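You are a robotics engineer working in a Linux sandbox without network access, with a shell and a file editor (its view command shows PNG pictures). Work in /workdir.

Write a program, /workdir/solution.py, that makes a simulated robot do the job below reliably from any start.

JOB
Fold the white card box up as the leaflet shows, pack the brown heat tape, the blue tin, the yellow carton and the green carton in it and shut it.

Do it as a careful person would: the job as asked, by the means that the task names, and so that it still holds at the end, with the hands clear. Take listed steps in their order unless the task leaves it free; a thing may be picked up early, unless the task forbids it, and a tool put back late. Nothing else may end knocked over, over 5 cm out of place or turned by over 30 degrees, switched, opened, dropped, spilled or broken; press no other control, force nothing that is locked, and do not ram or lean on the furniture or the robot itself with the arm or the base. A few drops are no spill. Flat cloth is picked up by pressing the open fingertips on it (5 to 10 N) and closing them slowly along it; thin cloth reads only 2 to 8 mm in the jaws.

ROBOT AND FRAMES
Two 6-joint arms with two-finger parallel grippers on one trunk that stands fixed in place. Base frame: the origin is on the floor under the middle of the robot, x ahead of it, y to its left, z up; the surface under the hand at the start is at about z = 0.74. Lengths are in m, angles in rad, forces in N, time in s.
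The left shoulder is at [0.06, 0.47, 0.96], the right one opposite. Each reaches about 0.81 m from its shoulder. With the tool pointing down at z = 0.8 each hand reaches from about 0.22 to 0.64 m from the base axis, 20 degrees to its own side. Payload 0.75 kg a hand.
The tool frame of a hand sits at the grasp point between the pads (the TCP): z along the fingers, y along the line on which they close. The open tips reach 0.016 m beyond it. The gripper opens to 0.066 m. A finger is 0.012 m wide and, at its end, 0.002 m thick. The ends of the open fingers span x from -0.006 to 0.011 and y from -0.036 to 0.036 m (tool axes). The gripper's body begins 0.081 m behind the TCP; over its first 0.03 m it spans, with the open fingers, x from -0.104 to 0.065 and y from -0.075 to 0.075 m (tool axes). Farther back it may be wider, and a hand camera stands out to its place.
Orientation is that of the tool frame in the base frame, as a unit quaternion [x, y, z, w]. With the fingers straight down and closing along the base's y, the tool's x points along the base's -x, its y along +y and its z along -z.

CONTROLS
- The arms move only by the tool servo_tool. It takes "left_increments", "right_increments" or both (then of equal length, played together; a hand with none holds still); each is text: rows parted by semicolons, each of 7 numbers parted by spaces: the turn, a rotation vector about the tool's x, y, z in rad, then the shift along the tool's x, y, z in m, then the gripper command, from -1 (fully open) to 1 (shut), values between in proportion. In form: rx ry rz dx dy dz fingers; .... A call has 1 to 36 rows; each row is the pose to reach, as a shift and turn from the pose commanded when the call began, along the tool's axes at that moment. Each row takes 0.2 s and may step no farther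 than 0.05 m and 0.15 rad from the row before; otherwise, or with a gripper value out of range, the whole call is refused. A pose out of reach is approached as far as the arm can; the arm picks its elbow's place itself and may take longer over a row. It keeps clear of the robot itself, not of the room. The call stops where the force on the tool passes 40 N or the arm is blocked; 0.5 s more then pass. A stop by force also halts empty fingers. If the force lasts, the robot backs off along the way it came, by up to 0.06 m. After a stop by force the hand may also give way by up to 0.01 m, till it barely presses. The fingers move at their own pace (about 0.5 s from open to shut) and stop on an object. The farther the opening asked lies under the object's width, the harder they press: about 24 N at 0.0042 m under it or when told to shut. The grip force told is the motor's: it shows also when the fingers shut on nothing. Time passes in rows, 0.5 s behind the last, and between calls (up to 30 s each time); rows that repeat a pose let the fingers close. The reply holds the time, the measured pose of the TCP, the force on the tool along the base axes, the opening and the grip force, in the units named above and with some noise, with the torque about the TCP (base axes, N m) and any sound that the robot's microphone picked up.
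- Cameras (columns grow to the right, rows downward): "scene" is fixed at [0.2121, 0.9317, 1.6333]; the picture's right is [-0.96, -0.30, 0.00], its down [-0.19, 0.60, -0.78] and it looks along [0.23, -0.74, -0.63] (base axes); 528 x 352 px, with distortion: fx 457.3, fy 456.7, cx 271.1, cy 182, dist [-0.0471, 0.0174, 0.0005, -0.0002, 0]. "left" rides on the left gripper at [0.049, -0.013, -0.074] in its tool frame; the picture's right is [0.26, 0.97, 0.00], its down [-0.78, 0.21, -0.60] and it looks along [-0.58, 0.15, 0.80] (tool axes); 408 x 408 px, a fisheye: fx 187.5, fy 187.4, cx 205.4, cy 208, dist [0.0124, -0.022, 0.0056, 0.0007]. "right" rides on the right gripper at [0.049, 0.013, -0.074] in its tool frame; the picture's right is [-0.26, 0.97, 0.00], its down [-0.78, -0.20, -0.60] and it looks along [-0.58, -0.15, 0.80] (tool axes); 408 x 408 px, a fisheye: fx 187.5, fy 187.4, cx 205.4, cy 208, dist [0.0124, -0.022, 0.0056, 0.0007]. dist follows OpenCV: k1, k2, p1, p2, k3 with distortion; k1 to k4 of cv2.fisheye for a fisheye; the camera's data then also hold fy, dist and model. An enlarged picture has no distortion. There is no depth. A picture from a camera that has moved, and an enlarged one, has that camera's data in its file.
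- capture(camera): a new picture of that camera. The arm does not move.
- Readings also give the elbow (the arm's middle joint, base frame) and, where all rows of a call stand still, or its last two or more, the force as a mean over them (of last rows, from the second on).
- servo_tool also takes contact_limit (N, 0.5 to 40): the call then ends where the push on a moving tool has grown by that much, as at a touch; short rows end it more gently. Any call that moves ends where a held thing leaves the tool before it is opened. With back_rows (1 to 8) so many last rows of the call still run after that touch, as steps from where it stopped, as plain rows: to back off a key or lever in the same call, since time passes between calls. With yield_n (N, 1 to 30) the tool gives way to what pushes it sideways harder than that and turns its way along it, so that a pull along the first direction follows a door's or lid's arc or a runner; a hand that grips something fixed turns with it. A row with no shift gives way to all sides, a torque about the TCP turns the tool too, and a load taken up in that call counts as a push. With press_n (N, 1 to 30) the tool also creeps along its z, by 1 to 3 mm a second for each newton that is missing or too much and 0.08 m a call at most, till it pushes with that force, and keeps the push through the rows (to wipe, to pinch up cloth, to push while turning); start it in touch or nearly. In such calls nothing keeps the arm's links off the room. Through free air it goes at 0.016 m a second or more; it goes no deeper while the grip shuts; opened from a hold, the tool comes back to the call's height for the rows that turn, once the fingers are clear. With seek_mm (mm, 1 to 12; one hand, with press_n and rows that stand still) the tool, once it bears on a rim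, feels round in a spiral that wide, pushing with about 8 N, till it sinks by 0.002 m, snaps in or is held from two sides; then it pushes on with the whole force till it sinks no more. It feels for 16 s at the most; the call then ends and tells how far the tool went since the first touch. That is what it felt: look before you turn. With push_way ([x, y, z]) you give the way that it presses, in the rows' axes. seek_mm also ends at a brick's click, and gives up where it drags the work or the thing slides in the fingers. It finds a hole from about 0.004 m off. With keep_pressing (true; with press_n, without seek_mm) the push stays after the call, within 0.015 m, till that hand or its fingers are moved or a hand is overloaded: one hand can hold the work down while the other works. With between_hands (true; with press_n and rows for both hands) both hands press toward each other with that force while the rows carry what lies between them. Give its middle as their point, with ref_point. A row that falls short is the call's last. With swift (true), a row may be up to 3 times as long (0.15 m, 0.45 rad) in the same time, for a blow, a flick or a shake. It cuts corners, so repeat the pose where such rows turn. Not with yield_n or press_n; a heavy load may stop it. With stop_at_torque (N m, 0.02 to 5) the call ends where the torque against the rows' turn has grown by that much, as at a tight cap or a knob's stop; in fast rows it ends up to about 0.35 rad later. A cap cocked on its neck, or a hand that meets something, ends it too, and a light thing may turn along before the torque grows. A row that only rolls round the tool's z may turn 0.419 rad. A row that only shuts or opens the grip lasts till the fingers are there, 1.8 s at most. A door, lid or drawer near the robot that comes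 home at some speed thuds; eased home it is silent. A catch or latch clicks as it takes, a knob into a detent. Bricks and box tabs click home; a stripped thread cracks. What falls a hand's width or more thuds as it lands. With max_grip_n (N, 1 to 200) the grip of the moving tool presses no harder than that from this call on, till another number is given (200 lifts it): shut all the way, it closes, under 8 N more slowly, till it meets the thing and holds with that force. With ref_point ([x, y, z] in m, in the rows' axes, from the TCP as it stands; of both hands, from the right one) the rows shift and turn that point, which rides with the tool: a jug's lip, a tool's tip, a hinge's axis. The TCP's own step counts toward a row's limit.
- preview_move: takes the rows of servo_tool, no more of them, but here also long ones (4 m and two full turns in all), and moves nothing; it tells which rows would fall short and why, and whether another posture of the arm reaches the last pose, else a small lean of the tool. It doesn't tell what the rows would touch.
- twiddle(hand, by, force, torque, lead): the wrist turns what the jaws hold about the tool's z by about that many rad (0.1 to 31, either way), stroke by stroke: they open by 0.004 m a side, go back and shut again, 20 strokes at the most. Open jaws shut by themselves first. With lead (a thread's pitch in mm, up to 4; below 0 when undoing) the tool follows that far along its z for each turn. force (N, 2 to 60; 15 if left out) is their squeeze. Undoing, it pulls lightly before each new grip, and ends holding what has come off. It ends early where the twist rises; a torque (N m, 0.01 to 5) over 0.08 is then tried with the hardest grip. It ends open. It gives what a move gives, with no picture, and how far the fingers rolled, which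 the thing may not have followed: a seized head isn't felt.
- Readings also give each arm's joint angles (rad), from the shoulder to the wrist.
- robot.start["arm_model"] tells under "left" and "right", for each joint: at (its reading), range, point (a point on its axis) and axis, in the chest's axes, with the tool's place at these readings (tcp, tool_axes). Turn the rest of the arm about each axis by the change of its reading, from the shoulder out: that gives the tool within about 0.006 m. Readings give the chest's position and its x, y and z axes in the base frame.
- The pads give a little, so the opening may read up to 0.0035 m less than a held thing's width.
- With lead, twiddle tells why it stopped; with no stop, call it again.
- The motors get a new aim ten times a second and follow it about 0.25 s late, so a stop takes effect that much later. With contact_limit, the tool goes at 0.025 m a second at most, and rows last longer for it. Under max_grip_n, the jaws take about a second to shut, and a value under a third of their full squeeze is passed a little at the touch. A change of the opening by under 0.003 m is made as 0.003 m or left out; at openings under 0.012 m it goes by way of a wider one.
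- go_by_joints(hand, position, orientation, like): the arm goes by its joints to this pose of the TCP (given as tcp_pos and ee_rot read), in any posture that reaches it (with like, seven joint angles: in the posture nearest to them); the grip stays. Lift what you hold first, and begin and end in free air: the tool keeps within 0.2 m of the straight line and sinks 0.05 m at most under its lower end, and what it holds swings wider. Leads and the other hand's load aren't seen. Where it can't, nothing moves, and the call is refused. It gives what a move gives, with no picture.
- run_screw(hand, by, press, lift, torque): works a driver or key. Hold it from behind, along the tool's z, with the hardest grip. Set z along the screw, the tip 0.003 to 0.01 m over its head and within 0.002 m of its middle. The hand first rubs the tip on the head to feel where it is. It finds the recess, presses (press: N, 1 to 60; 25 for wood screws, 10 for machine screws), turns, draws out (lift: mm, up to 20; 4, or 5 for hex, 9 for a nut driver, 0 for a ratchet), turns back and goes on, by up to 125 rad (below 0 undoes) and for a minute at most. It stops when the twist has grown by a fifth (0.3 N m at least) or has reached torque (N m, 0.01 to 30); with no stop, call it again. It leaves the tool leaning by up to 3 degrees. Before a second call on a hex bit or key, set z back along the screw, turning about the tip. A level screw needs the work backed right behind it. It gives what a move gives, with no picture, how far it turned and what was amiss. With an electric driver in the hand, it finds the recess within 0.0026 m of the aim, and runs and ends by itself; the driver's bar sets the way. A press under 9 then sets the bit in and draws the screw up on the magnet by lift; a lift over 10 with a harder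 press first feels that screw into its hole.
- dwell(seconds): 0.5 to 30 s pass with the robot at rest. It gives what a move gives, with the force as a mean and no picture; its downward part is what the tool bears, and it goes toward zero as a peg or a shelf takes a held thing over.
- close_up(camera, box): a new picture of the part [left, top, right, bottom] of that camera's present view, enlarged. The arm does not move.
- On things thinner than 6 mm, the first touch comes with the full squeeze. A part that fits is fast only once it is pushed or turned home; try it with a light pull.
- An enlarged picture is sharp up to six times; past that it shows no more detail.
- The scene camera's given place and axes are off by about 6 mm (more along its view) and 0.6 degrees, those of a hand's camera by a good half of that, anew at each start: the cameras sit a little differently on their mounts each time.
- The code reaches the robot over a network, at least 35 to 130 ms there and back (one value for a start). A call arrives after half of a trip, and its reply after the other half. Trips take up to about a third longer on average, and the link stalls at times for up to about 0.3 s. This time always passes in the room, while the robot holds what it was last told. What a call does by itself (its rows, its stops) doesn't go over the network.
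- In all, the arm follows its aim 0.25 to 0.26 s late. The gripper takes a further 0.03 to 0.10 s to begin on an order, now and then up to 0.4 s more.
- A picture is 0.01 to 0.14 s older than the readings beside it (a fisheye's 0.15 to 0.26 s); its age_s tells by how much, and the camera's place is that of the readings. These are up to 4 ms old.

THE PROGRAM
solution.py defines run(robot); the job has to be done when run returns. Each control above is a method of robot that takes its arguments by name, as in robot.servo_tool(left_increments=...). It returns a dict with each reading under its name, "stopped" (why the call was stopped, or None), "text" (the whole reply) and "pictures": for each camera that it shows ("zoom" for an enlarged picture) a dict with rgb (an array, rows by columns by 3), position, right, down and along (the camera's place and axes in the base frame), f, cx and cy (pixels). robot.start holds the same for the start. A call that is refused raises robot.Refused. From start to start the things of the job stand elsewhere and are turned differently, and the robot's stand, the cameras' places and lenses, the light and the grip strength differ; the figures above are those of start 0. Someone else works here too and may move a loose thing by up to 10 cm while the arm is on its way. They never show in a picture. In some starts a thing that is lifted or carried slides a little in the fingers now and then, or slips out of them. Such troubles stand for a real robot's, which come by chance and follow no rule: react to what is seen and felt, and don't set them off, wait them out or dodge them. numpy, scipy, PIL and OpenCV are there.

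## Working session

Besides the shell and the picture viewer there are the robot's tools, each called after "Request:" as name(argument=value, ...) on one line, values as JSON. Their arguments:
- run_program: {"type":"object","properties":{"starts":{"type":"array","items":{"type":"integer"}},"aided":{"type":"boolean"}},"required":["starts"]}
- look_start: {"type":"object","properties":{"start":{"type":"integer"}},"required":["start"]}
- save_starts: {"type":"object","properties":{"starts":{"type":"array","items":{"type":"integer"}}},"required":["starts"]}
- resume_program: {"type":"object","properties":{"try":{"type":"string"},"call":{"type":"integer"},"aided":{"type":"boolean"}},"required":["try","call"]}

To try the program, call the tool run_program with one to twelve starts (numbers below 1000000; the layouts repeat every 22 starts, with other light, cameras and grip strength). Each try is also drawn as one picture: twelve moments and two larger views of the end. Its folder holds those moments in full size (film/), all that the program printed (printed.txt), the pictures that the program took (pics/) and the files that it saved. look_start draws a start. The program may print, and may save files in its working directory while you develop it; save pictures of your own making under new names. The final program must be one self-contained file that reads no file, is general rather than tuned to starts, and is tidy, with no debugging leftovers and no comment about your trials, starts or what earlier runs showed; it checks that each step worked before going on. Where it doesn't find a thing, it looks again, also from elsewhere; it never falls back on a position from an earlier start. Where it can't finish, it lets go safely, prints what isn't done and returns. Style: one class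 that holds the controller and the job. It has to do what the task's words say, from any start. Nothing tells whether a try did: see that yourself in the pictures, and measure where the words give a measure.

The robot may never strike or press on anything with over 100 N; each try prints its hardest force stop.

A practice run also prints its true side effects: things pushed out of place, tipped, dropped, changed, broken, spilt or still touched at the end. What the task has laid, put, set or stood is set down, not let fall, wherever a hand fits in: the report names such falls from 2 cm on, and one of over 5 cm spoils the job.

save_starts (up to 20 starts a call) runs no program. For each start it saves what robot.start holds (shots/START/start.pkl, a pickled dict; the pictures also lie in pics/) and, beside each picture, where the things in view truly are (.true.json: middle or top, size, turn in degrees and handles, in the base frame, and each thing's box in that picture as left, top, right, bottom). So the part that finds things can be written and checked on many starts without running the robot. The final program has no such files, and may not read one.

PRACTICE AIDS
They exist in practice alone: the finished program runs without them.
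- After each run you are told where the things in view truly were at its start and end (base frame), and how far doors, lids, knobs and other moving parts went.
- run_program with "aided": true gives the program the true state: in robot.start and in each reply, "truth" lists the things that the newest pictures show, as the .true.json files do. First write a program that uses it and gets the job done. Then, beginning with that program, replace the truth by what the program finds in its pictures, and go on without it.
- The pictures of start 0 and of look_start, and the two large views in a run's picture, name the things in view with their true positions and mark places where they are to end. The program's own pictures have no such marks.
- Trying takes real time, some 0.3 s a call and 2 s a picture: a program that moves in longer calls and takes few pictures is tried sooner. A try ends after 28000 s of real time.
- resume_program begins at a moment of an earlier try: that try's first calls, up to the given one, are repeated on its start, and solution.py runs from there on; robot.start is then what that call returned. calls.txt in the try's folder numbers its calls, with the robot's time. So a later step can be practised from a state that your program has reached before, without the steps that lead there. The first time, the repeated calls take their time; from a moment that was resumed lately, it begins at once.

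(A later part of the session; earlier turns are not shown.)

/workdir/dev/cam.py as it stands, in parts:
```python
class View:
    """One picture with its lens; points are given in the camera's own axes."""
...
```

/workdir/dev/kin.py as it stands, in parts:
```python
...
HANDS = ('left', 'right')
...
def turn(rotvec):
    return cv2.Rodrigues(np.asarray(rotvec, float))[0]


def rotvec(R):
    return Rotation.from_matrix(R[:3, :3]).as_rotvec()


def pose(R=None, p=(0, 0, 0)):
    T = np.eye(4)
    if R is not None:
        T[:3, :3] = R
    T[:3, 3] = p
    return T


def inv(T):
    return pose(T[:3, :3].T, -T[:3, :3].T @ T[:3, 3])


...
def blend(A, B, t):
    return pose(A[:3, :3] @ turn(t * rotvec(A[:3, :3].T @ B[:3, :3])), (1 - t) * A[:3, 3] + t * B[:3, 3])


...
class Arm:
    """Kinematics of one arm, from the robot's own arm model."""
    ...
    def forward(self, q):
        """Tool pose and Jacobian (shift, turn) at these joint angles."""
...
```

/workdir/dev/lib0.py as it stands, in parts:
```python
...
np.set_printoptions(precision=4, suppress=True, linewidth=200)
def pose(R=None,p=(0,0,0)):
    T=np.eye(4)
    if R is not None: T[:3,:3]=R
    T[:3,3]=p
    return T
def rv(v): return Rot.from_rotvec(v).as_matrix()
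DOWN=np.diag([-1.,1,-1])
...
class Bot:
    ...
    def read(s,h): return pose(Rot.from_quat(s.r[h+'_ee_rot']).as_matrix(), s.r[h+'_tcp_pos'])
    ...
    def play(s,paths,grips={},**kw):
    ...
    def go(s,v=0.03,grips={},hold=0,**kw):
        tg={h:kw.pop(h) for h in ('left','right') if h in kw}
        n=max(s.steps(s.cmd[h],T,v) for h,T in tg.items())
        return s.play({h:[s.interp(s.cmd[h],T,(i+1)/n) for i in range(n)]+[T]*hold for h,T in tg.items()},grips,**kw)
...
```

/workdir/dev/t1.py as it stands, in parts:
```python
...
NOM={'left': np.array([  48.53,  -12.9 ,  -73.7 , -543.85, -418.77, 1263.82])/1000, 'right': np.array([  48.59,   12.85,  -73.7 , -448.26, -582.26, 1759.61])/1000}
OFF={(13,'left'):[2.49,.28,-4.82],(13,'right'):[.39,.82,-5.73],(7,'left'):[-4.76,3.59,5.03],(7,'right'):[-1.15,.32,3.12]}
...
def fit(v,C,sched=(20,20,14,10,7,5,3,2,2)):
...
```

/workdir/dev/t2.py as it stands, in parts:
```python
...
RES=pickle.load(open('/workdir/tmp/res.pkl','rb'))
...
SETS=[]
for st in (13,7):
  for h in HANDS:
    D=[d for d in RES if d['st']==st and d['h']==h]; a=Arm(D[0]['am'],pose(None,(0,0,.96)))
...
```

```bash
cd /workdir; cat >> dev/kin.py <<'E'

    def solve(self, target, q):
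        """Joint angles near q for a tool pose, and whether they reach it within their ranges."""
        q = np.array(q, float)
        for _ in range(40):
            T, J = self.forward(q)
            miss = np.r_[target[:3, 3] - T[:3, 3], rotvec(target @ inv(T))]
            if np.abs(miss).max() < 1e-5:
                break
            step = J.T @ np.linalg.solve(J @ J.T + 1e-5 * np.eye(6), miss)
            q = np.clip(q + step / max(1, np.abs(step).max() / 0.3), self.range[:, 0] + 0.04, self.range[:, 1] - 0.04)
        return q, np.abs(miss).max() < 1e-3
E
cat > dev/t3.py <<'E'
exec(open('/workdir/dev/t1.py').read().split("if __name__")[0])
import glob,json
am=pickle.load(open('/workdir/shots/7/start.pkl','rb'))['arm_model']
B=pose(turn(Z*np.radians(175-180)),(.401,.051,0.7414)); RES=[]
for h in HANDS:
    a=Arm(am[h],pose(None,(0,0,.96))); q=a.at; Tp=a.tool
    for f in sorted(glob.glob(f'/workdir/runs/007_start7/pics/*{h}.json'))[1:]:
        d=json.load(open(f)); d['rgb']=cv2.imread(f[:-4]+'png')[:,:,::-1].copy(); v=View(d)
        Tr=v.told@inv(pose(turn(NOM[h][3:]),NOM[h][:3]))
        for t in np.linspace(0,1,15): q,ok=a.solve(blend(Tp,Tr,t),q)
        Tp=Tr
        mount=pose(turn(NOM[h][3:]),NOM[h][:3]+np.array(OFF[7,h])/1000)
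        C,_,r,okk,cov=fit(v,inv(B)@Tr@mount); T=B@C@inv(mount); good=(np.abs(r[okk])<0.7).sum()
        if h=='left':print(h[0],ok,q,(T[:3,3]-Tr[:3,3])*1000,np.degrees(rotvec(T@inv(Tr))),good)
        RES.append(dict(st=7,h=h,q=q,T=T,R=Tr,good=good,am=am[h]))
pickle.dump(RES,open('/workdir/tmp/res.pkl','wb'))
E
python3 dev/t3.py; sed -i 's/for st in (13,7):/for st in (7,):/; s/for h in HANDS:/for h in HANDS[:1]:/' dev/t2.py; python3 dev/t2.py
```

```text
l True [0.95 0.44 1.82 0.19 0.65 1.05] [ 4.23  6.59 -1.38] [0.45 3.23 2.97] 235
l True [ 0.85  0.67  1.38  0.54  0.96 -0.81] [2.84 3.28 0.78] [0.7  3.09 2.32] 184
l True [ 0.67  0.7   1.4   0.72  0.82 -0.34] [3.14 2.36 0.81] [-0.22  3.75  1.7 ] 232
l True [ 1.05  0.53  1.62 -0.1   0.83 -0.68] [ 4.7   6.9  -1.77] [0.89 2.07 3.63] 277
l True [0.76 0.83 1.15 0.58 1.16 0.15] [3.01 3.73 1.96] [0.6  3.43 1.81] 264
l True [ 0.48  0.81  1.32  0.81  1.15 -1.32] [2.64 0.14 4.03] [-0.08  3.2   1.76] 264
l True [ 0.53  0.68  1.67  1.08  0.78 -1.45] [ 4.05 -1.15  3.7 ] [-0.89  3.32  1.84] 246
l True [0.96 0.47 1.71 0.21 0.78 1.25] [ 3.91  6.52 -0.7 ] [0.5  3.17 2.88] 236
l True [ 0.97  0.84  1.15 -0.1   1.46  1.25] [2.35 6.72 1.01] [1.02 1.5  3.27] 189
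l True [0.85 0.76 1.46 0.96 0.83 0.46] [4.32 3.06 3.  ] [-0.    3.99  1.4 ] 229
l True [1.12 0.66 1.59 0.09 0.33 0.93] [ 7.    7.62 -2.72] [0.64 3.51 2.77] 216
l True [ 0.91  0.78  1.22 -0.23  1.01 -0.6 ] [ 3.26  6.8  -1.99] [0.36 1.87 3.56] 238
l True [0.9  1.01 0.86 0.2  1.48 1.2 ] [2.58 5.9  2.2 ] [1.02 2.53 2.56] 216
l True [ 1.17  0.65  1.55 -0.46  0.42  2.24] [ 9.87 10.28 -3.08] [0.23 2.82 3.48] 294
l True [ 0.84  0.53  1.87  1.    0.24 -0.17] [ 4.1   1.77 -0.76] [-1.02  3.84  2.04] 201
l True [ 1.05  0.65  1.56 -0.21  0.32 -0.38] [ 7.41  7.92 -3.58] [0.38 2.61 3.53] 171
l True [ 1.16  0.94  1.08 -0.68  0.84  1.44] [ 8.46 11.42 -2.1 ] [-0.27  2.1   3.65] 121
l True [ 1.    1.03  0.81 -0.41  1.3   0.53] [ 3.89  7.88 -1.65] [0.24 1.72 3.61] 118
l True [ 0.95  0.81  1.17 -0.26  0.72 -0.31] [ 6.04  6.69 -5.7 ] [-0.29  2.17  3.28] 125
l True [ 1.05  0.95  0.79 -0.11  1.45  0.79] [ 4.03  7.64 -0.14] [0.79 2.23 2.98] 268
l True [ 0.97  0.48  2.05 -1.4   0.46  1.31] [11.72  9.39  0.18] [-0.51  0.11  4.43] 133
l True [0.62 0.72 1.38 0.6  1.14 1.02] [1.8  2.73 2.22] [-0.11  3.44  2.03] 286
l True [ 1.2   0.96  0.99 -0.74  1.2   0.54] [ 7.02 10.31 -1.45] [-0.26  1.11  3.98] 165
l True [ 0.75  0.5   1.81  0.63  0.58 -1.31] [ 2.74  1.63 -0.18] [-0.11  3.21  2.7 ] 252
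l True [ 0.94  0.7   1.38 -0.07  1.18  1.3 ] [ 2.47  6.94 -0.13] [0.8  1.94 3.36] 185
l True [ 0.89  0.99  0.81  0.47  1.05 -1.1 ] [2.85 4.97 0.6 ] [0.69 3.04 1.95] 173
l True [ 1.06  0.96  1.   -0.52  0.86 -0.16] [ 7.68  8.49 -3.41] [-0.13  2.03  3.74] 124
l True [ 0.98  0.59  1.67 -0.44  0.2  -0.4 ] [ 7.99  7.91 -3.95] [0.17 2.4  3.9 ] 148
l True [ 0.74  0.94  0.98 -0.08  1.44  1.33] [0.7  4.95 0.77] [0.43 2.03 3.25] 154
l True [ 1.08  0.86  1.27 -0.71  0.57  0.03] [10.75  8.99 -3.61] [-0.3   1.85  3.86] 128
-1127.6114534396386 {'J': 22.64, 'toolp': 0.43, 'toolr': 4.76, 'basep': 5.64, 'baser': 3.23, 'sag': 0.02, 'back': 0.02, 'dir': 0.02, 'lin': 0.02, 'h1': 0.02, 'h2': 0.02, 'h3': 0.02, 'h4': 0.02, 'h6': 0.02, 'h8': 0.02, 'link': 2.28, 'gp_p': 0.38, 'gp_r': 1.19, 'len': 401.07, 'np': 0.28, 'nr': 1.35}
[0.368 0.334 0.495 0.086 0.121 0.087]
   dir [-0. -0.  0.  0.  0. -0.]
   sag [ 0. -0. -0. -0. -0.  0.]
   back [ 0. -0.  0. -0. -0.  0.]
```

```bash
cd /workdir
cat dev/kin.py dev/lib0.py | sed 's/^def pose(R=None,p=(0,0,0)):/def pose0(R=None,p=(0,0,0)):/' > solution.py; cat >> solution.py <<'E'
def run(robot):
    b=Bot(robot); out=[]
    A={h:Arm(robot.start['arm_model'][h],pose(None,(0,0,.96))) for h in HANDS}
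    rng=np.random.default_rng(0)
    for P in ({'left':(0.33,0.25,0.85),'right':(0.33,-0.2,0.85)},{'left':(0.42,0.08,0.87),'right':(0.45,-0.15,0.87)}):
        b.go(**{h:pose(DOWN,P[h]) for h in HANDS},hold=2)
        q0={h:A[h].solve(b.cmd[h],np.array(b.r[h+'_joint angles'])[Arm.JOINTS])[0] for h in HANDS}; q=dict(q0)
        for k in range(24):
            n=[8,3,1][k%3]; paths={}
            for h in HANDS:
                qn=q0[h]+rng.uniform(-1,1,6)*np.radians(2.2)*[1,.8,1,1,1,1] if k%3<2 else q[h]+rng.uniform(-1,1,6)*np.radians(0.5)
                paths[h]=[A[h].forward(q[h]+(qn-q[h])*(i+1)/n)[0] for i in range(n)]; q[h]=qn
            b.play(paths); r0=b.r
            b.r=robot.dwell(seconds=0.6)
            out.append((dict(q),r0,b.r))
    pickle.dump((robot.start['arm_model'],out),open('z.pkl','wb'))
E
```

```text
(no output)
```

Request:
run_program(starts=[7,3])

```text
start 7: the program ran to its end; ended at 134 s after 98 calls; force stops 0; side effects: none; picture: runs/008_start7/film.png
truly, at the start (base frame, m): white card box middle [0.401, 0.051, 0.741], turned 175.0 degrees; brown heat tape middle [0.572, 0.182, 0.748], turned -19.0 degrees; white card box inside top [0.401, 0.05, 0.743], turned 175.0 degrees; blue tin middle [0.584, 0.081, 0.748], turned -91.0 degrees; yellow carton middle [0.565, -0.011, 0.748], turned -175.0 degrees; green carton middle [0.591, -0.101, 0.748], turned 74.0 degrees; white card box right lid wing middle [0.295, -0.119, 0.741], turned to 0.0 degrees (shut 90.0, open 0.0); white card box lid middle [0.386, -0.124, 0.741], turned to 0.0 degrees (shut 90.0, open 0.0); white card box lid flap middle [0.379, -0.205, 0.741], turned to 0.0 degrees (shut 90.0, open 0.0); white card box right back ear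 middle [0.293, -0.03, 0.741], turned to 0.0 degrees (shut 90.0, open 0.0); white card box back wall middle [0.393, -0.039, 0.741], turned to -0.0 degrees (shut 90.0, open 0.0); brass thumb nut middle [0.325, -0.313, 0.773], turned -90.0 degrees; white card box right front ear middle [0.309, 0.151, 0.741], turned to 0.0 degrees (shut 90.0, open 0.0); white card box left lid wing middle [0.476, -0.135, 0.741], turned to 0.0 degrees (shut 90.0, open 0.0); white card box wall top middle [0.411, 0.164, 0.741], turned to 0.0 degrees (shut 90.0, open 0.0); white card box front wall middle [0.409, 0.142, 0.741], turned to -0.0 degrees (shut 90.0, open 0.0)
truly, at the end (base frame, m): white card box middle [0.401, 0.051, 0.741], turned 175.0 degrees; brown heat tape middle [0.572, 0.182, 0.748], turned -19.0 degrees; white card box inside top [0.401, 0.05, 0.743], turned 175.0 degrees; blue tin middle [0.584, 0.081, 0.748], turned -91.0 degrees; yellow carton middle [0.565, -0.011, 0.748], turned -175.0 degrees; green carton middle [0.591, -0.101, 0.748], turned 74.0 degrees; white card box left lid wing middle [0.476, -0.135, 0.741], turned to 0.0 degrees (shut 90.0, open 0.0); white card box front wall middle [0.409, 0.142, 0.741], turned to -0.0 degrees (shut 90.0, open 0.0); white card box lid middle [0.386, -0.124, 0.741], turned to 0.0 degrees (shut 90.0, open 0.0); white card box wall top middle [0.411, 0.164, 0.741], turned to 0.0 degrees (shut 90.0, open 0.0); white card box inner wall middle [0.413, 0.186, 0.741], turned to 0.0 degrees (shut 90.0, open 0.0); white card box left front ear middle [0.509, 0.134, 0.741], turned to 0.0 degrees (shut 90.0, open 0.0); white card box lid flap middle [0.379, -0.205, 0.741], turned to 0.0 degrees (shut 90.0, open 0.0); white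 card box left side middle [0.501, 0.042, 0.741], turned to 0.0 degrees (shut 90.0, open 0.0); white card box left back ear middle [0.493, -0.047, 0.741], turned to 0.0 degrees (shut 90.0, open 0.0); white card box back wall middle [0.393, -0.039, 0.741], turned to -0.0 degrees (shut 90.0, open 0.0)
truly, parts that move: white card box right lid wing turns from 90 (shut) to 0 (open) degrees: 0 at the start, 0 to 0 on the way, 0 at the end; white card box lid turns from 90 (shut) to 0 (open) degrees: 0 at the start, 0 to 0 on the way, 0 at the end; white card box lid flap turns from 90 (shut) to 0 (open) degrees: 0 at the start, 0 to 0 on the way, 0 at the end; white card box right back ear turns from 90 (shut) to 0 (open) degrees: 0 at the start, 0 to 0 on the way, 0 at the end; white card box back wall turns from 90 (shut) to 0 (open) degrees: -0 at the start, -0 to -0 on the way, -0 at the end; white card box right front ear turns from 90 (shut) to 0 (open) degrees: 0 at the start, 0 to 0 on the way, 0 at the end; white card box left lid wing turns from 90 (shut) to 0 (open) degrees: 0 at the start, 0 to 0 on the way, 0 at the end; white card box wall top turns from 90 (shut) to 0 (open) degrees: 0 at the start, 0 to 0 on the way, 0 at the end

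start 3: the program ran to its end; ended at 127 s after 98 calls; force stops 0; side effects: none; picture: runs/008_start3/film.png
truly, at the start (base frame, m): white card box middle [0.328, 0.158, 0.741], turned -169.0 degrees; brown heat tape middle [0.544, 0.257, 0.748], turned -73.0 degrees; white card box inside top [0.328, 0.157, 0.743], turned -169.0 degrees; blue tin middle [0.514, 0.136, 0.748], turned -29.0 degrees; yellow carton middle [0.548, 0.042, 0.748], turned 96.0 degrees; green carton middle [0.522, -0.09, 0.748], turned 74.0 degrees; white card box left front ear middle [0.408, 0.268, 0.741], turned to 0.0 degrees (shut 90.0, open 0.0); white card box front wall middle [0.31, 0.247, 0.741], turned to -0.0 degrees (shut 90.0, open 0.0); white card box left side middle [0.426, 0.178, 0.741], turned to 0.0 degrees (shut 90.0, open 0.0); white card box wall top middle [0.305, 0.269, 0.741], turned to 0.0 degrees (shut 90.0, open 0.0); white card box inner wall middle [0.301, 0.291, 0.741], turned to 0.0 degrees (shut 90.0, open 0.0); white card box left back ear middle [0.444, 0.09, 0.741], turned to 0.0 degrees (shut 90.0, open 0.0); white card box right front ear middle [0.211, 0.228, 0.741], turned to -0.0 degrees (shut 90.0, open 0.0); white card box back wall middle [0.346, 0.069, 0.741], turned to -0.0 degrees (shut 90.0, open 0.0); folded pink t-shirt middle [0.401, 0.444, 0.771], turned -89.0 degrees; white card box right side middle [0.229, 0.138, 0.741], turned to 0.0 degrees (shut 90.0, open 0.0)
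truly, at the end (base frame, m): white card box middle [0.328, 0.158, 0.741], turned -169.0 degrees; brown heat tape middle [0.544, 0.257, 0.748], turned -73.0 degrees; white card box inside top [0.328, 0.157, 0.743], turned -169.0 degrees; blue tin middle [0.514, 0.136, 0.748], turned -29.0 degrees; yellow carton middle [0.548, 0.042, 0.748], turned 96.0 degrees; green carton middle [0.522, -0.09, 0.748], turned 74.0 degrees; white card box left back ear middle [0.444, 0.09, 0.741], turned to 0.0 degrees (shut 90.0, open 0.0); white card box lid flap middle [0.379, -0.094, 0.741], turned to 0.0 degrees (shut 90.0, open 0.0); white card box back wall middle [0.346, 0.069, 0.741], turned to -0.0 degrees (shut 90.0, open 0.0); white card box left side middle [0.426, 0.178, 0.741], turned to 0.0 degrees (shut 90.0, open 0.0); white card box left lid wing middle [0.453, 0.001, 0.741], turned to 0.0 degrees (shut 90.0, open 0.0); white card box lid middle [0.363, -0.014, 0.741], turned to 0.0 degrees (shut 90.0, open 0.0); white card box left front ear middle [0.408, 0.268, 0.741], turned to 0.0 degrees (shut 90.0, open 0.0); white card box right back ear middle [0.247, 0.05, 0.741], turned to 0.0 degrees (shut 90.0, open 0.0); brass thumb nut middle [0.275, -0.263, 0.773], turned -90.0 degrees; white card box front wall middle [0.31, 0.247, 0.741], turned to -0.0 degrees (shut 90.0, open 0.0)
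truly, parts that move: white card box left front ear turns from 90 (shut) to 0 (open) degrees: 0 at the start, 0 to 0 on the way, 0 at the end; white card box front wall turns from 90 (shut) to 0 (open) degrees: -0 at the start, -0 to -0 on the way, -0 at the end; white card box left side turns from 90 (shut) to 0 (open) degrees: 0 at the start, 0 to 0 on the way, 0 at the end; white card box wall top turns from 90 (shut) to 0 (open) degrees: 0 at the start, 0 to 0 on the way, 0 at the end; white card box inner wall turns from 90 (shut) to 0 (open) degrees: 0 at the start, 0 to 0 on the way, 0 at the end; white card box left back ear turns from 90 (shut) to 0 (open) degrees: 0 at the start, 0 to 0 on the way, 0 at the end; white card box right front ear turns from 90 (shut) to 0 (open) degrees: -0 at the start, -0 to -0 on the way, -0 at the end; white card box back wall turns from 90 (shut) to 0 (open) degrees: -0 at the start, -0 to -0 on the way, -0 at the end
```

```bash
cd /workdir; cat > dev/t4.py <<'E'
exec(open('/workdir/dev/kin.py').read())
import pickle
np.set_printoptions(precision=2, suppress=True, linewidth=200)
img=np.full((4*170,6*220,3),255,'u1'); row=0
for st in (7,3):
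  am,D=pickle.load(open(f'/workdir/runs/008_start{st}/z.pkl','rb'))
  for h in HANDS:
    a=Arm(am[h],pose(None,(0,0,.96)))
    qc=np.array([d[0][h] for d in D]); q1=np.array([d[1][h+'_joint angles'] for d in D])[:,Arm.JOINTS]; q2=np.array([d[2][h+'_joint angles'] for d in D])[:,Arm.JOINTS]
    tau=np.array([a.forward(q)[1].T@np.r_[d[2][h+'_mean force'],d[2][h+'_ft_torque']] for q,d in zip(q2,D)])
    lag=np.degrees(qc-q2); ask=np.degrees(qc[1:]-q2[:-1])
    print(st,h,'creep rms',np.degrees((q2-q1).std(0)),'kp',np.array([np.polyfit(np.radians(lag[:,j]),-tau[:,j],1)[0] for j in range(6)]),'res',np.array([np.std(np.radians(lag[:,j])*np.polyfit(np.radians(lag[:,j]),tau[:,j],1)[0]-tau[:,j]) for j in range(6)]))
    for j in range(6):
        ox,oy=j*220+110,row*170+85
        for g in (-1,-.5,0,.5,1): cv2.line(img,(ox-100,int(oy-g*60)),(ox+100,int(oy-g*60)),(200,200,200))
        cv2.line(img,(ox,oy-70),(ox,oy+70),(200,200,200))
        for k in range(1,48):
            if k!=24: cv2.circle(img,(int(ox+ask[k-1,j]*22),int(oy-lag[k,j]*60)),2,[(255,0,0),(0,150,0),(0,0,255)][k%3],-1 if k<24 else 1)
    row+=1
cv2.imwrite('/workdir/tmp/m.png',img)
print([round(d[2]['time_s']-d[1]['time_s'],1) for d in D[:9]],[round(b[1]['time_s']-a[2]['time_s'],1) for a,b in zip(D,D[1:10])])
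E
python3 dev/t4.py
```

```text
7 left creep rms [0.05 0.04 0.09 0.08 0.06 0.06] kp [ 45.55  35.08 201.93  12.01  46.98  10.87] res [0.11 1.01 1.48 0.12 1.3  0.06]
7 right creep rms [0.05 0.05 0.09 0.07 0.07 0.07] kp [ 45.32  71.15 206.16  20.92  30.15  16.07] res [0.1  0.9  1.29 0.15 1.09 0.05]
3 left creep rms [0.04 0.06 0.08 0.07 0.08 0.07] kp [ 43.74  30.   199.42  23.91  81.79  14.7 ] res [0.09 1.04 1.83 0.14 1.45 0.08]
3 right creep rms [0.05 0.06 0.07 0.1  0.08 0.04] kp [ 50.44  81.03 205.64  22.53 117.95  14.74] res [0.11 0.83 1.39 0.12 0.99 0.07]
[1.2, 1.2, 1.2, 1.2, 1.1, 1.1, 1.1, 1.1, 1.1] [1.1, 0.7, 2.1, 1.2, 0.8, 2.3, 1.2, 0.8, 2.2]
```

View /workdir/tmp/m.png

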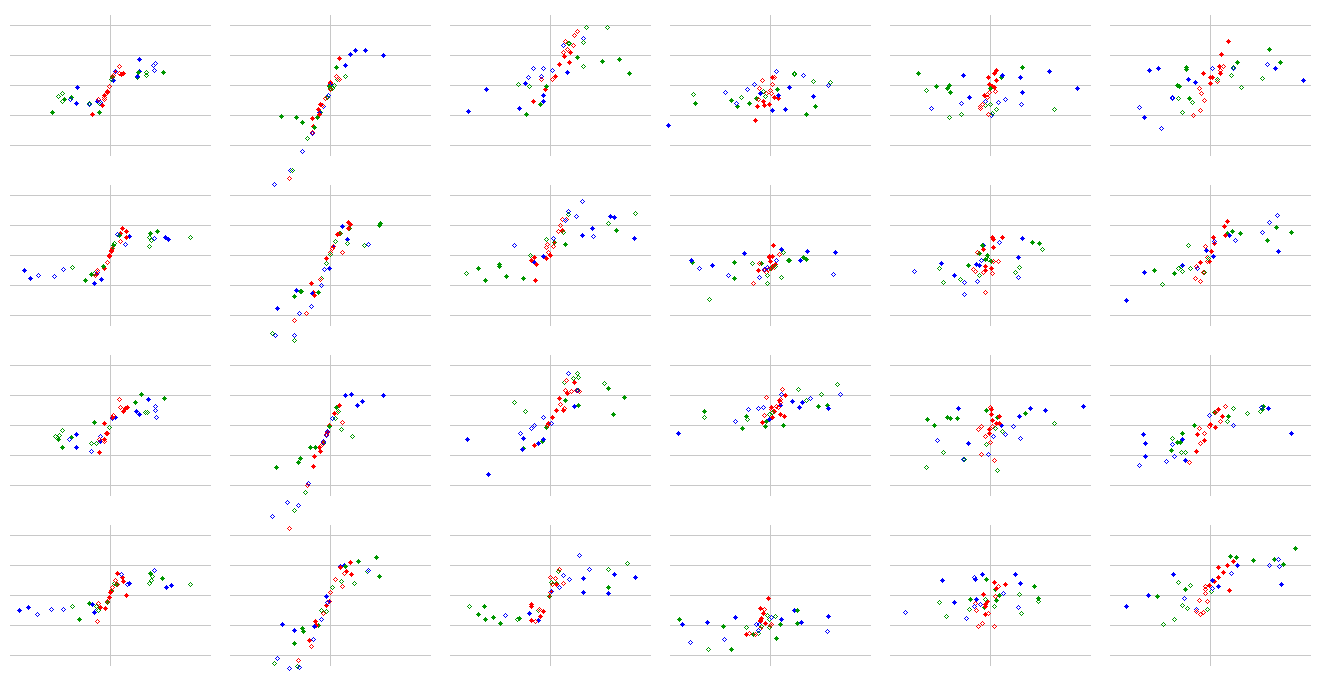

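```bash
cd /workdir; cat > dev/t4.py <<'E'
exec(open('/workdir/dev/kin.py').read())
import pickle
np.set_printoptions(precision=2, suppress=True, linewidth=200,floatmode='fixed',sign=' ')
am,D=pickle.load(open(f'/workdir/runs/008_start7/z.pkl','rb'))
h='right'
a=Arm(am[h],pose(None,(0,0,.96)))
qp=None
for k,d in enumerate(D):
    r=d[2]; Tr=pose(Rotation.from_quat(r[h+'_ee_rot']).as_matrix(),r[h+'_tcp_pos'])
    q=np.array(r[h+'_joint angles'])[Arm.JOINTS]; qc=d[0][h]; T,J=a.forward(q); Tc=a.forward(qc)[0]
    F=np.array(r[h+'_mean force']);M=np.array(r[h+'_ft_torque'])
    if qp is not None and (k<14 or 25<k<40): print(k%3,'mv',np.degrees(q-qp),'lag',np.degrees(qc-q),'tauF',J[:3].T@F,'tauM',J[3:].T@M)
    qp=q
print(q)
E
python3 dev/t4.py
```

```text
1 mv [-0.69  0.11 -1.60 -3.38 -0.52  2.35] lag [-0.42 -0.63 -0.36 -0.12  0.03  0.25] tauF [ 0.12  1.47  0.50  0.06 -0.27 -0.00] tauM [ 0.11  0.13  0.13 -0.02  0.13 -0.11]
2 mv [ 0.00 -0.11 -0.69  0.29  0.29  0.00] lag [-0.23 -0.63 -0.04 -0.19 -0.23  0.06] tauF [ 0.11  1.97  1.61  0.06  0.25 -0.00] tauM [ 0.06 -0.10 -0.10 -0.07 -0.10 -0.06]
0 mv [ 0.57 -0.17  1.49  2.92 -2.06  0.17] lag [ 0.30 -0.64  0.44  0.04 -0.14 -0.03] tauF [-0.42 -0.01 -2.82 -0.13 -1.81  0.00] tauM [ 0.01  0.11  0.11 -0.07  0.11 -0.01]
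1 mv [-0.52 -0.69  0.52 -0.23 -0.11 -2.29] lag [-0.32 -0.61  0.18 -0.14 -0.01 -0.25] tauF [ 0.40  0.81 -1.02  0.17 -0.96  0.00] tauM [-0.17 -0.08 -0.08  0.15 -0.08  0.17]
2 mv [-0.29 -0.11  0.06 -0.29 -0.17 -0.11] lag [-0.33 -0.06 -0.01 -0.25  0.29  0.29] tauF [ 0.27 -0.27 -1.64  0.12 -0.94  0.00] tauM [ 0.01  0.08  0.08  0.06  0.08 -0.01]
0 mv [ 2.41  0.11  1.15 -1.20  1.20  3.04] lag [ 0.26  0.48  0.33  0.03  0.27  0.05] tauF [-0.32 -1.17 -1.05 -0.13 -0.20  0.00] tauM [ 0.09 -0.04 -0.04  0.04 -0.04 -0.09]
1 mv [ 0.00  1.78 -2.52  1.72  2.06  0.46] lag [ 0.16  0.49 -0.42 -0.08  0.19  0.35] tauF [-0.20  0.61  2.98 -0.12  1.68 -0.00] tauM [ 0.16 -0.11 -0.11 -0.14 -0.11 -0.16]
2 mv [ 0.11  0.40 -0.23  0.00 -0.11  0.23] lag [ 0.35  0.51 -0.42 -0.04  0.25  0.55] tauF [-0.38  0.09  1.93 -0.18  1.21 -0.00] tauM [ 0.20  0.05  0.05 -0.17  0.06 -0.20]
0 mv [-0.23 -0.92  3.55 -3.50 -0.46 -3.04] lag [-0.47 -0.60  0.28 -0.09  0.15 -0.76] tauF [ 0.38  0.12 -2.68  0.13 -1.77  0.00] tauM [-0.17  0.11  0.11  0.14  0.12  0.16]
1 mv [ 0.00 -0.92 -3.04  0.97 -0.80  1.03] lag [ 0.11 -0.69 -0.22 -0.09 -0.17  0.35] tauF [-0.27  1.79  1.07 -0.10 -0.02  0.00] tauM [ 0.06  0.12  0.12  0.03  0.12 -0.06]
2 mv [ 0.11 -0.34 -0.11  0.11  0.06  0.11] lag [ 0.45 -0.48 -0.05 -0.11  0.12 -0.12] tauF [-0.25  1.29  0.17 -0.10 -0.41  0.00] tauM [-0.03 -0.07 -0.07 -0.01 -0.07  0.03]
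0 mv [-3.61  0.00 -0.29  1.49 -1.26  0.57] lag [-0.26  0.14 -0.02 -0.09 -0.34  0.32] tauF [ 0.22  0.86  2.61  0.07  1.35 -0.00] tauM [ 0.07 -0.10 -0.10 -0.08 -0.10 -0.07]
1 mv [ 1.49  1.78  2.64 -1.20 -0.52  0.63] lag [ 0.35  0.52  0.41 -0.40  0.16  0.39] tauF [-0.32 -1.41 -1.28 -0.14 -0.26  0.00] tauM [ 0.10  0.12  0.12 -0.04  0.12 -0.10]
2 mv [ 0.00  0.52  0.17 -0.29  0.29 -0.40] lag [-0.12  0.03  0.58 -0.47 -0.12 -0.20] tauF [ 0.33 -0.68  0.54  0.13  0.72 -0.00] tauM [-0.10 -0.10 -0.10  0.07 -0.10  0.10]
0 mv [ 1.72 -1.15 -1.78 -1.55 -0.11  2.01] lag [ 0.28 -1.34  0.16 -0.34 -0.43  0.37] tauF [-0.31  2.34  1.07 -0.09 -0.18  0.00] tauM [ 0.10 -0.05 -0.05  0.04 -0.06 -0.10]
1 mv [-0.40  0.00  0.23  0.34  0.00 -1.15] lag [-0.32  0.23  0.37 -0.47 -0.07  0.16] tauF [ 0.38 -1.48 -1.50  0.12 -0.54  0.00] tauM [-0.07  0.13  0.13 -0.05  0.13  0.07]
2 mv [-0.34  0.00  0.00  0.17  0.40 -0.06] lag [-0.33  0.04  0.59 -0.24 -0.63 -0.04] tauF [ 0.35 -0.01  1.24  0.14  0.99 -0.00] tauM [-0.01 -0.12 -0.12 -0.04 -0.12  0.01]
0 mv [-0.29 -0.40  1.66 -0.11  0.23 -0.34] lag [-0.29 -0.97  0.31 -0.38  0.21 -0.23] tauF [ 0.50 -0.01 -3.41  0.16 -2.68  0.00] tauM [-0.13 -0.03 -0.03  0.06 -0.02  0.13]
1 mv [-0.29  0.00 -3.50  0.23  2.29 -0.97] lag [-0.26 -0.14 -0.31 -0.23  0.08 -0.28] tauF [ 0.35  1.53  3.03  0.16  1.76 -0.00] tauM [-0.08 -0.13 -0.13 -0.02 -0.13  0.08]
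2 mv [ 0.00  0.00 -0.29  0.40  0.52 -0.40] lag [ 0.07  0.12  0.17 -0.21 -0.11 -0.20] tauF [ 0.04 -0.24  0.98  0.02  0.91 -0.00] tauM [-0.09  0.05  0.05 -0.05  0.05  0.09]
0 mv [-1.89 -0.29  0.57  3.21 -3.15  2.41] lag [-0.24 -1.34  0.65 -0.33 -0.27  0.66] tauF [-0.01 -0.31 -3.59  0.06 -2.76  0.00] tauM [ 0.12  0.13  0.13 -0.09  0.13 -0.12]
1 mv [ 3.38  1.43  2.12 -0.63  1.55 -1.20] lag [ 0.28  0.16  0.53 -0.15 -0.21 -0.23] tauF [-0.13 -1.59 -1.49 -0.02 -0.46  0.00] tauM [-0.11  0.13  0.13  0.11  0.13  0.11]
2 mv [ 0.23  0.06  0.00  0.00  0.00  0.00] lag [ 0.23  0.36  0.14 -0.02 -0.29 -0.11] tauF [-0.30 -0.36  1.22 -0.13  1.13 -0.00] tauM [ 0.04  0.11  0.11 -0.03  0.11 -0.04]
0 mv [-2.92  0.11 -0.11 -2.98  1.66  0.92] lag [-0.34 -0.51  0.28 -0.22 -0.37  0.24] tauF [ 0.06  1.36  2.12  0.04  1.07 -0.00] tauM [ 0.08 -0.10 -0.10  0.01 -0.10 -0.08]
1 mv [ 1.49  0.00  0.00  0.92 -1.66  0.06] lag [ 0.29  0.01  0.20 -0.37 -0.45 -0.29] tauF [-0.13  0.36  2.09 -0.05  1.50 -0.00] tauM [-0.04  0.12  0.12 -0.04  0.12  0.04]
2 mv [ 0.00  0.00  0.00  0.00 -0.52 -0.29] lag [-0.01  0.15  0.49 -0.27 -0.25 -0.39] tauF [ 0.09 -1.21 -0.54  0.03  0.11 -0.00] tauM [-0.09  0.11  0.11  0.02  0.11  0.09]
0 mv [-2.18  0.00  0.11  0.00 -0.52 -1.09] lag [-0.36 -0.24  0.72 -0.24 -0.66 -0.18] tauF [ 0.46 -0.27  0.53  0.17  0.54 -0.00] tauM [-0.12  0.03  0.03  0.02  0.03  0.12]
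[ 0.70  0.63  1.29  0.03  1.20  0.66]
```

```bash
cd /workdir
cat dev/kin.py dev/lib0.py | sed 's/^def pose(R=None,p=(0,0,0)):/def pose0(R=None,p=(0,0,0)):/' > solution.py; cat >> solution.py <<'E'
def run(robot):
    b=Bot(robot); out=[]
    A={h:Arm(robot.start['arm_model'][h],pose(None,(0,0,.96))) for h in HANDS}
    rng=np.random.default_rng(0)
    q={h:A[h].at for h in HANDS}
    for k in range(30):
        P={}
        for h,s in zip(HANDS,(1,-1)):
            while True:
                T=pose(rv((*rng.uniform(-.6,.6,2),0))@rv((0,0,rng.uniform(-1,1)))@DOWN,(rng.uniform(.28,.5),s*rng.uniform(0.1,.3),rng.uniform(.84,.9)))
                qq=q[h]; ok=np.linalg.norm(T[:3,3]-T[:3,2]*0.2-(0.06,s*0.47,0.96))<0.59 and s*(T[1,3]-T[1,2]*.2)>.14
                for t in np.linspace(0,1,8):
                    if ok: qq,ok=A[h].solve(blend(b.cmd[h],T,t),qq); ok=ok and qq[4]>0.3
                if ok: break
            P[h]=T; q[h]=qq
        b.go(**P)
        for j in range(2):
            paths={}; n=6
            for h in HANDS:
                d=rng.choice([-1,1],6) if j==0 else -out[-1][3][h]
                qn=q[h]+d*np.radians(2.2)*[1,1,1,1,1,1]
                paths[h]=[A[h].forward(q[h]+(qn-q[h])*min(1,(i+1)/n))[0] for i in range(n+3)]; q[h]=qn; P[h]=d
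            r0=b.r; b.play(paths)
            out.append((dict(q),r0,b.r,dict(P)))
    pickle.dump((robot.start['arm_model'],out),open('z.pkl','wb'))
E
```

```text
(no output)
```

Request:
run_program(starts=[5])

```text
start 5: the program ran to its end; ended at 224 s after 90 calls; force stops 0; side effects: none; picture: runs/009_start5/film.png
truly, at the start (base frame, m): white card box middle [0.387, 0.117, 0.741], turned 172.0 degrees; brown heat tape middle [0.576, 0.212, 0.748], turned -169.0 degrees; white card box inside top [0.387, 0.115, 0.743], turned 172.0 degrees; blue tin middle [0.576, 0.119, 0.748], turned -124.0 degrees; yellow carton middle [0.582, -0.018, 0.748], turned -59.0 degrees; green carton middle [0.568, -0.123, 0.748], turned -132.0 degrees; white card box lid middle [0.363, -0.058, 0.741], turned to 0.0 degrees (shut 90.0, open 0.0); white card box right lid wing middle [0.272, -0.048, 0.741], turned to 0.0 degrees (shut 90.0, open 0.0); white card box lid flap middle [0.352, -0.138, 0.741], turned to 0.0 degrees (shut 90.0, open 0.0); white card box back wall middle [0.374, 0.027, 0.741], turned to -0.0 degrees (shut 90.0, open 0.0); white card box left lid wing middle [0.453, -0.073, 0.741], turned to 0.0 degrees (shut 90.0, open 0.0); white card box right back ear middle [0.275, 0.042, 0.741], turned to 0.0 degrees (shut 90.0, open 0.0); white card box left back ear middle [0.474, 0.014, 0.741], turned to 0.0 degrees (shut 90.0, open 0.0); white card box right side middle [0.287, 0.131, 0.741], turned to 0.0 degrees (shut 90.0, open 0.0); white card box left side middle [0.487, 0.103, 0.741], turned to 0.0 degrees (shut 90.0, open 0.0); white card box right front ear middle [0.3, 0.222, 0.741], turned to 0.0 degrees (shut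 90.0, open 0.0)
truly, at the end (base frame, m): white card box middle [0.387, 0.117, 0.741], turned 172.0 degrees; brown heat tape middle [0.576, 0.212, 0.748], turned -169.0 degrees; white card box inside top [0.387, 0.115, 0.743], turned 172.0 degrees; blue tin middle [0.576, 0.119, 0.748], turned -124.0 degrees; yellow carton middle [0.582, -0.018, 0.748], turned -59.0 degrees; green carton middle [0.568, -0.123, 0.748], turned -132.0 degrees; brass thumb nut middle [0.325, -0.313, 0.773], turned -90.0 degrees; white card box inner wall middle [0.405, 0.251, 0.741], turned to 0.0 degrees (shut 90.0, open 0.0); white card box wall top middle [0.402, 0.229, 0.741], turned to 0.0 degrees (shut 90.0, open 0.0); white card box right front ear middle [0.3, 0.222, 0.741], turned to 0.0 degrees (shut 90.0, open 0.0); white card box front wall middle [0.399, 0.207, 0.741], turned to -0.0 degrees (shut 90.0, open 0.0); white card box lid flap middle [0.352, -0.138, 0.741], turned to 0.0 degrees (shut 90.0, open 0.0); folded pink t-shirt middle [0.451, 0.394, 0.771], turned -89.0 degrees; folded grey t-shirt middle [0.448, 0.397, 0.75], turned -91.0 degrees; foam ring middle [0.443, -0.435, 0.768], turned -90.0 degrees; foam ring middle [0.367, -0.435, 0.768], turned -90.0 degrees
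truly, parts that move: white card box lid turns from 90 (shut) to 0 (open) degrees: 0 at the start, 0 to 0 on the way, 0 at the end; white card box right lid wing turns from 90 (shut) to 0 (open) degrees: 0 at the start, 0 to 0 on the way, 0 at the end; white card box lid flap turns from 90 (shut) to 0 (open) degrees: 0 at the start, 0 to 0 on the way, 0 at the end; white card box back wall turns from 90 (shut) to 0 (open) degrees: -0 at the start, -0 to -0 on the way, -0 at the end; white card box left lid wing turns from 90 (shut) to 0 (open) degrees: 0 at the start, 0 to 0 on the way, 0 at the end; white card box right back ear turns from 90 (shut) to 0 (open) degrees: 0 at the start, 0 to 0 on the way, 0 at the end; white card box left back ear turns from 90 (shut) to 0 (open) degrees: 0 at the start, 0 to 0 on the way, 0 at the end; white card box right side turns from 90 (shut) to 0 (open) degrees: 0 at the start, 0 to 0 on the way, 0 at the end
```

```bash
cd /workdir; cat > dev/t4.py <<'E'
exec(open('/workdir/dev/kin.py').read())
import pickle
np.set_printoptions(precision=2, suppress=True, linewidth=200,floatmode='fixed',sign=' ')
am,D=pickle.load(open(f'/workdir/runs/009_start5/z.pkl','rb'))
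img=np.full((2*220,6*220,3),255,'u1')
for row,h in enumerate(HANDS):
    a=Arm(am[h],pose(None,(0,0,.96))); L=[];S=[];R=[];TA=[]
    for d in D:
        r=d[2]; q=np.array(r[h+'_joint angles'])[Arm.JOINTS]; T,J=a.forward(q); P=a.points
        L.append(np.degrees(d[0][h]-q)); S.append(d[3][h])
        ms=[(0.8,(P[1]+P[2])/2),(0.5,(P[2]+P[3])/2),(0.4,(P[3]+P[4])/2),(0.1,P[5]),(0.6,T[:3,3]-T[:3,2]*.11-T[:3,0]*0.015)]
        R.append([sum(J[3:,j]@np.cross(p-P[j],-9.8*m*Z) for m,p in ms[max(0,j-1):]) for j in range(6)])
        F=np.array(r.get(h+'_mean force',r[h+'_force']));M=np.array(r[h+'_ft_torque'])
        TA.append([J[3:,j]@np.cross(P[4]-P[j],F) if j<3 else J[3:,j]@M for j in range(6)])
    L,S,R,TA=map(np.array,(L,S,R,TA))
    for j in range(6):
        g=R[:,j]; A=np.c_[np.ones(len(g)),g,S[:,j],S[:,j]*np.abs(g)]
        x=np.linalg.lstsq(A,L[:,j],rcond=1e-4)[0]; y=np.linalg.lstsq(A,TA[:,j],rcond=1e-4)[0]
        print(h,j,'g',np.array([g.min(),g.max()]),'lag',x,'%.2f'%np.std(A@x-L[:,j]),'tau',y,'%.2f'%np.std(A@y-TA[:,j]))
        for k in range(len(g)): cv2.circle(img,(int(j*220+10+200*(k/60 if j==0 else (g[k]-g.min())/np.ptp(g))),int(row*220+110-L[k,j]*60)),2,(255,0,0) if S[k,j]>0 else (0,0,255),-1)
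cv2.imwrite('/workdir/tmp/m.png',img)
E
python3 dev/t4.py
```

```text
left 0 g [ 0.00  0.00] lag [ 0.05  0.00  0.28  0.00] 0.11 tau [ 0.01  0.00 -0.25  0.00] 0.12
left 1 g [ 3.66  8.65] lag [ 0.87 -0.19  0.23  0.07] 0.17 tau [ 0.01  0.08 -0.29 -0.23] 0.13
left 2 g [ 2.31  3.32] lag [-0.97  0.39  0.50 -0.06] 0.27 tau [ 0.45 -0.11 -2.00  0.39] 0.25
left 3 g [-0.28  0.30] lag [-0.37  0.49  0.07  0.28] 0.32 tau [ 0.01 -0.04 -0.06  0.01] 0.04
left 4 g [-0.32  0.39] lag [-0.06 -0.01  0.04  0.32] 0.21 tau [ 0.01  0.16 -0.09 -0.02] 0.06
left 5 g [-0.05  0.04] lag [ 0.15  2.93  0.16  1.82] 0.30 tau [ 0.01  0.34 -0.07 -0.17] 0.04
right 0 g [ 0.00  0.00] lag [ 0.01  0.00  0.23  0.00] 0.10 tau [ 0.01  0.00 -0.18  0.00] 0.12
right 1 g [ 4.09  8.23] lag [ 0.60 -0.13  0.30  0.05] 0.15 tau [ 0.25  0.04 -0.19 -0.23] 0.18
right 2 g [ 2.57  3.54] lag [ 0.15 -0.04  0.09  0.11] 0.21 tau [-0.16  0.11 -1.03 -0.04] 0.23
right 3 g [-0.40  0.37] lag [-0.72  0.64  0.04  0.37] 0.41 tau [-0.01  0.02 -0.06 -0.04] 0.05
right 4 g [-0.34  0.25] lag [-0.08 -0.33  0.05  0.09] 0.23 tau [ 0.01  0.07 -0.05 -0.15] 0.07
right 5 g [-0.04  0.06] lag [ 0.40  5.62  0.31 -2.12] 0.36 tau [ 0.00 -0.05 -0.10  0.53] 0.05
```

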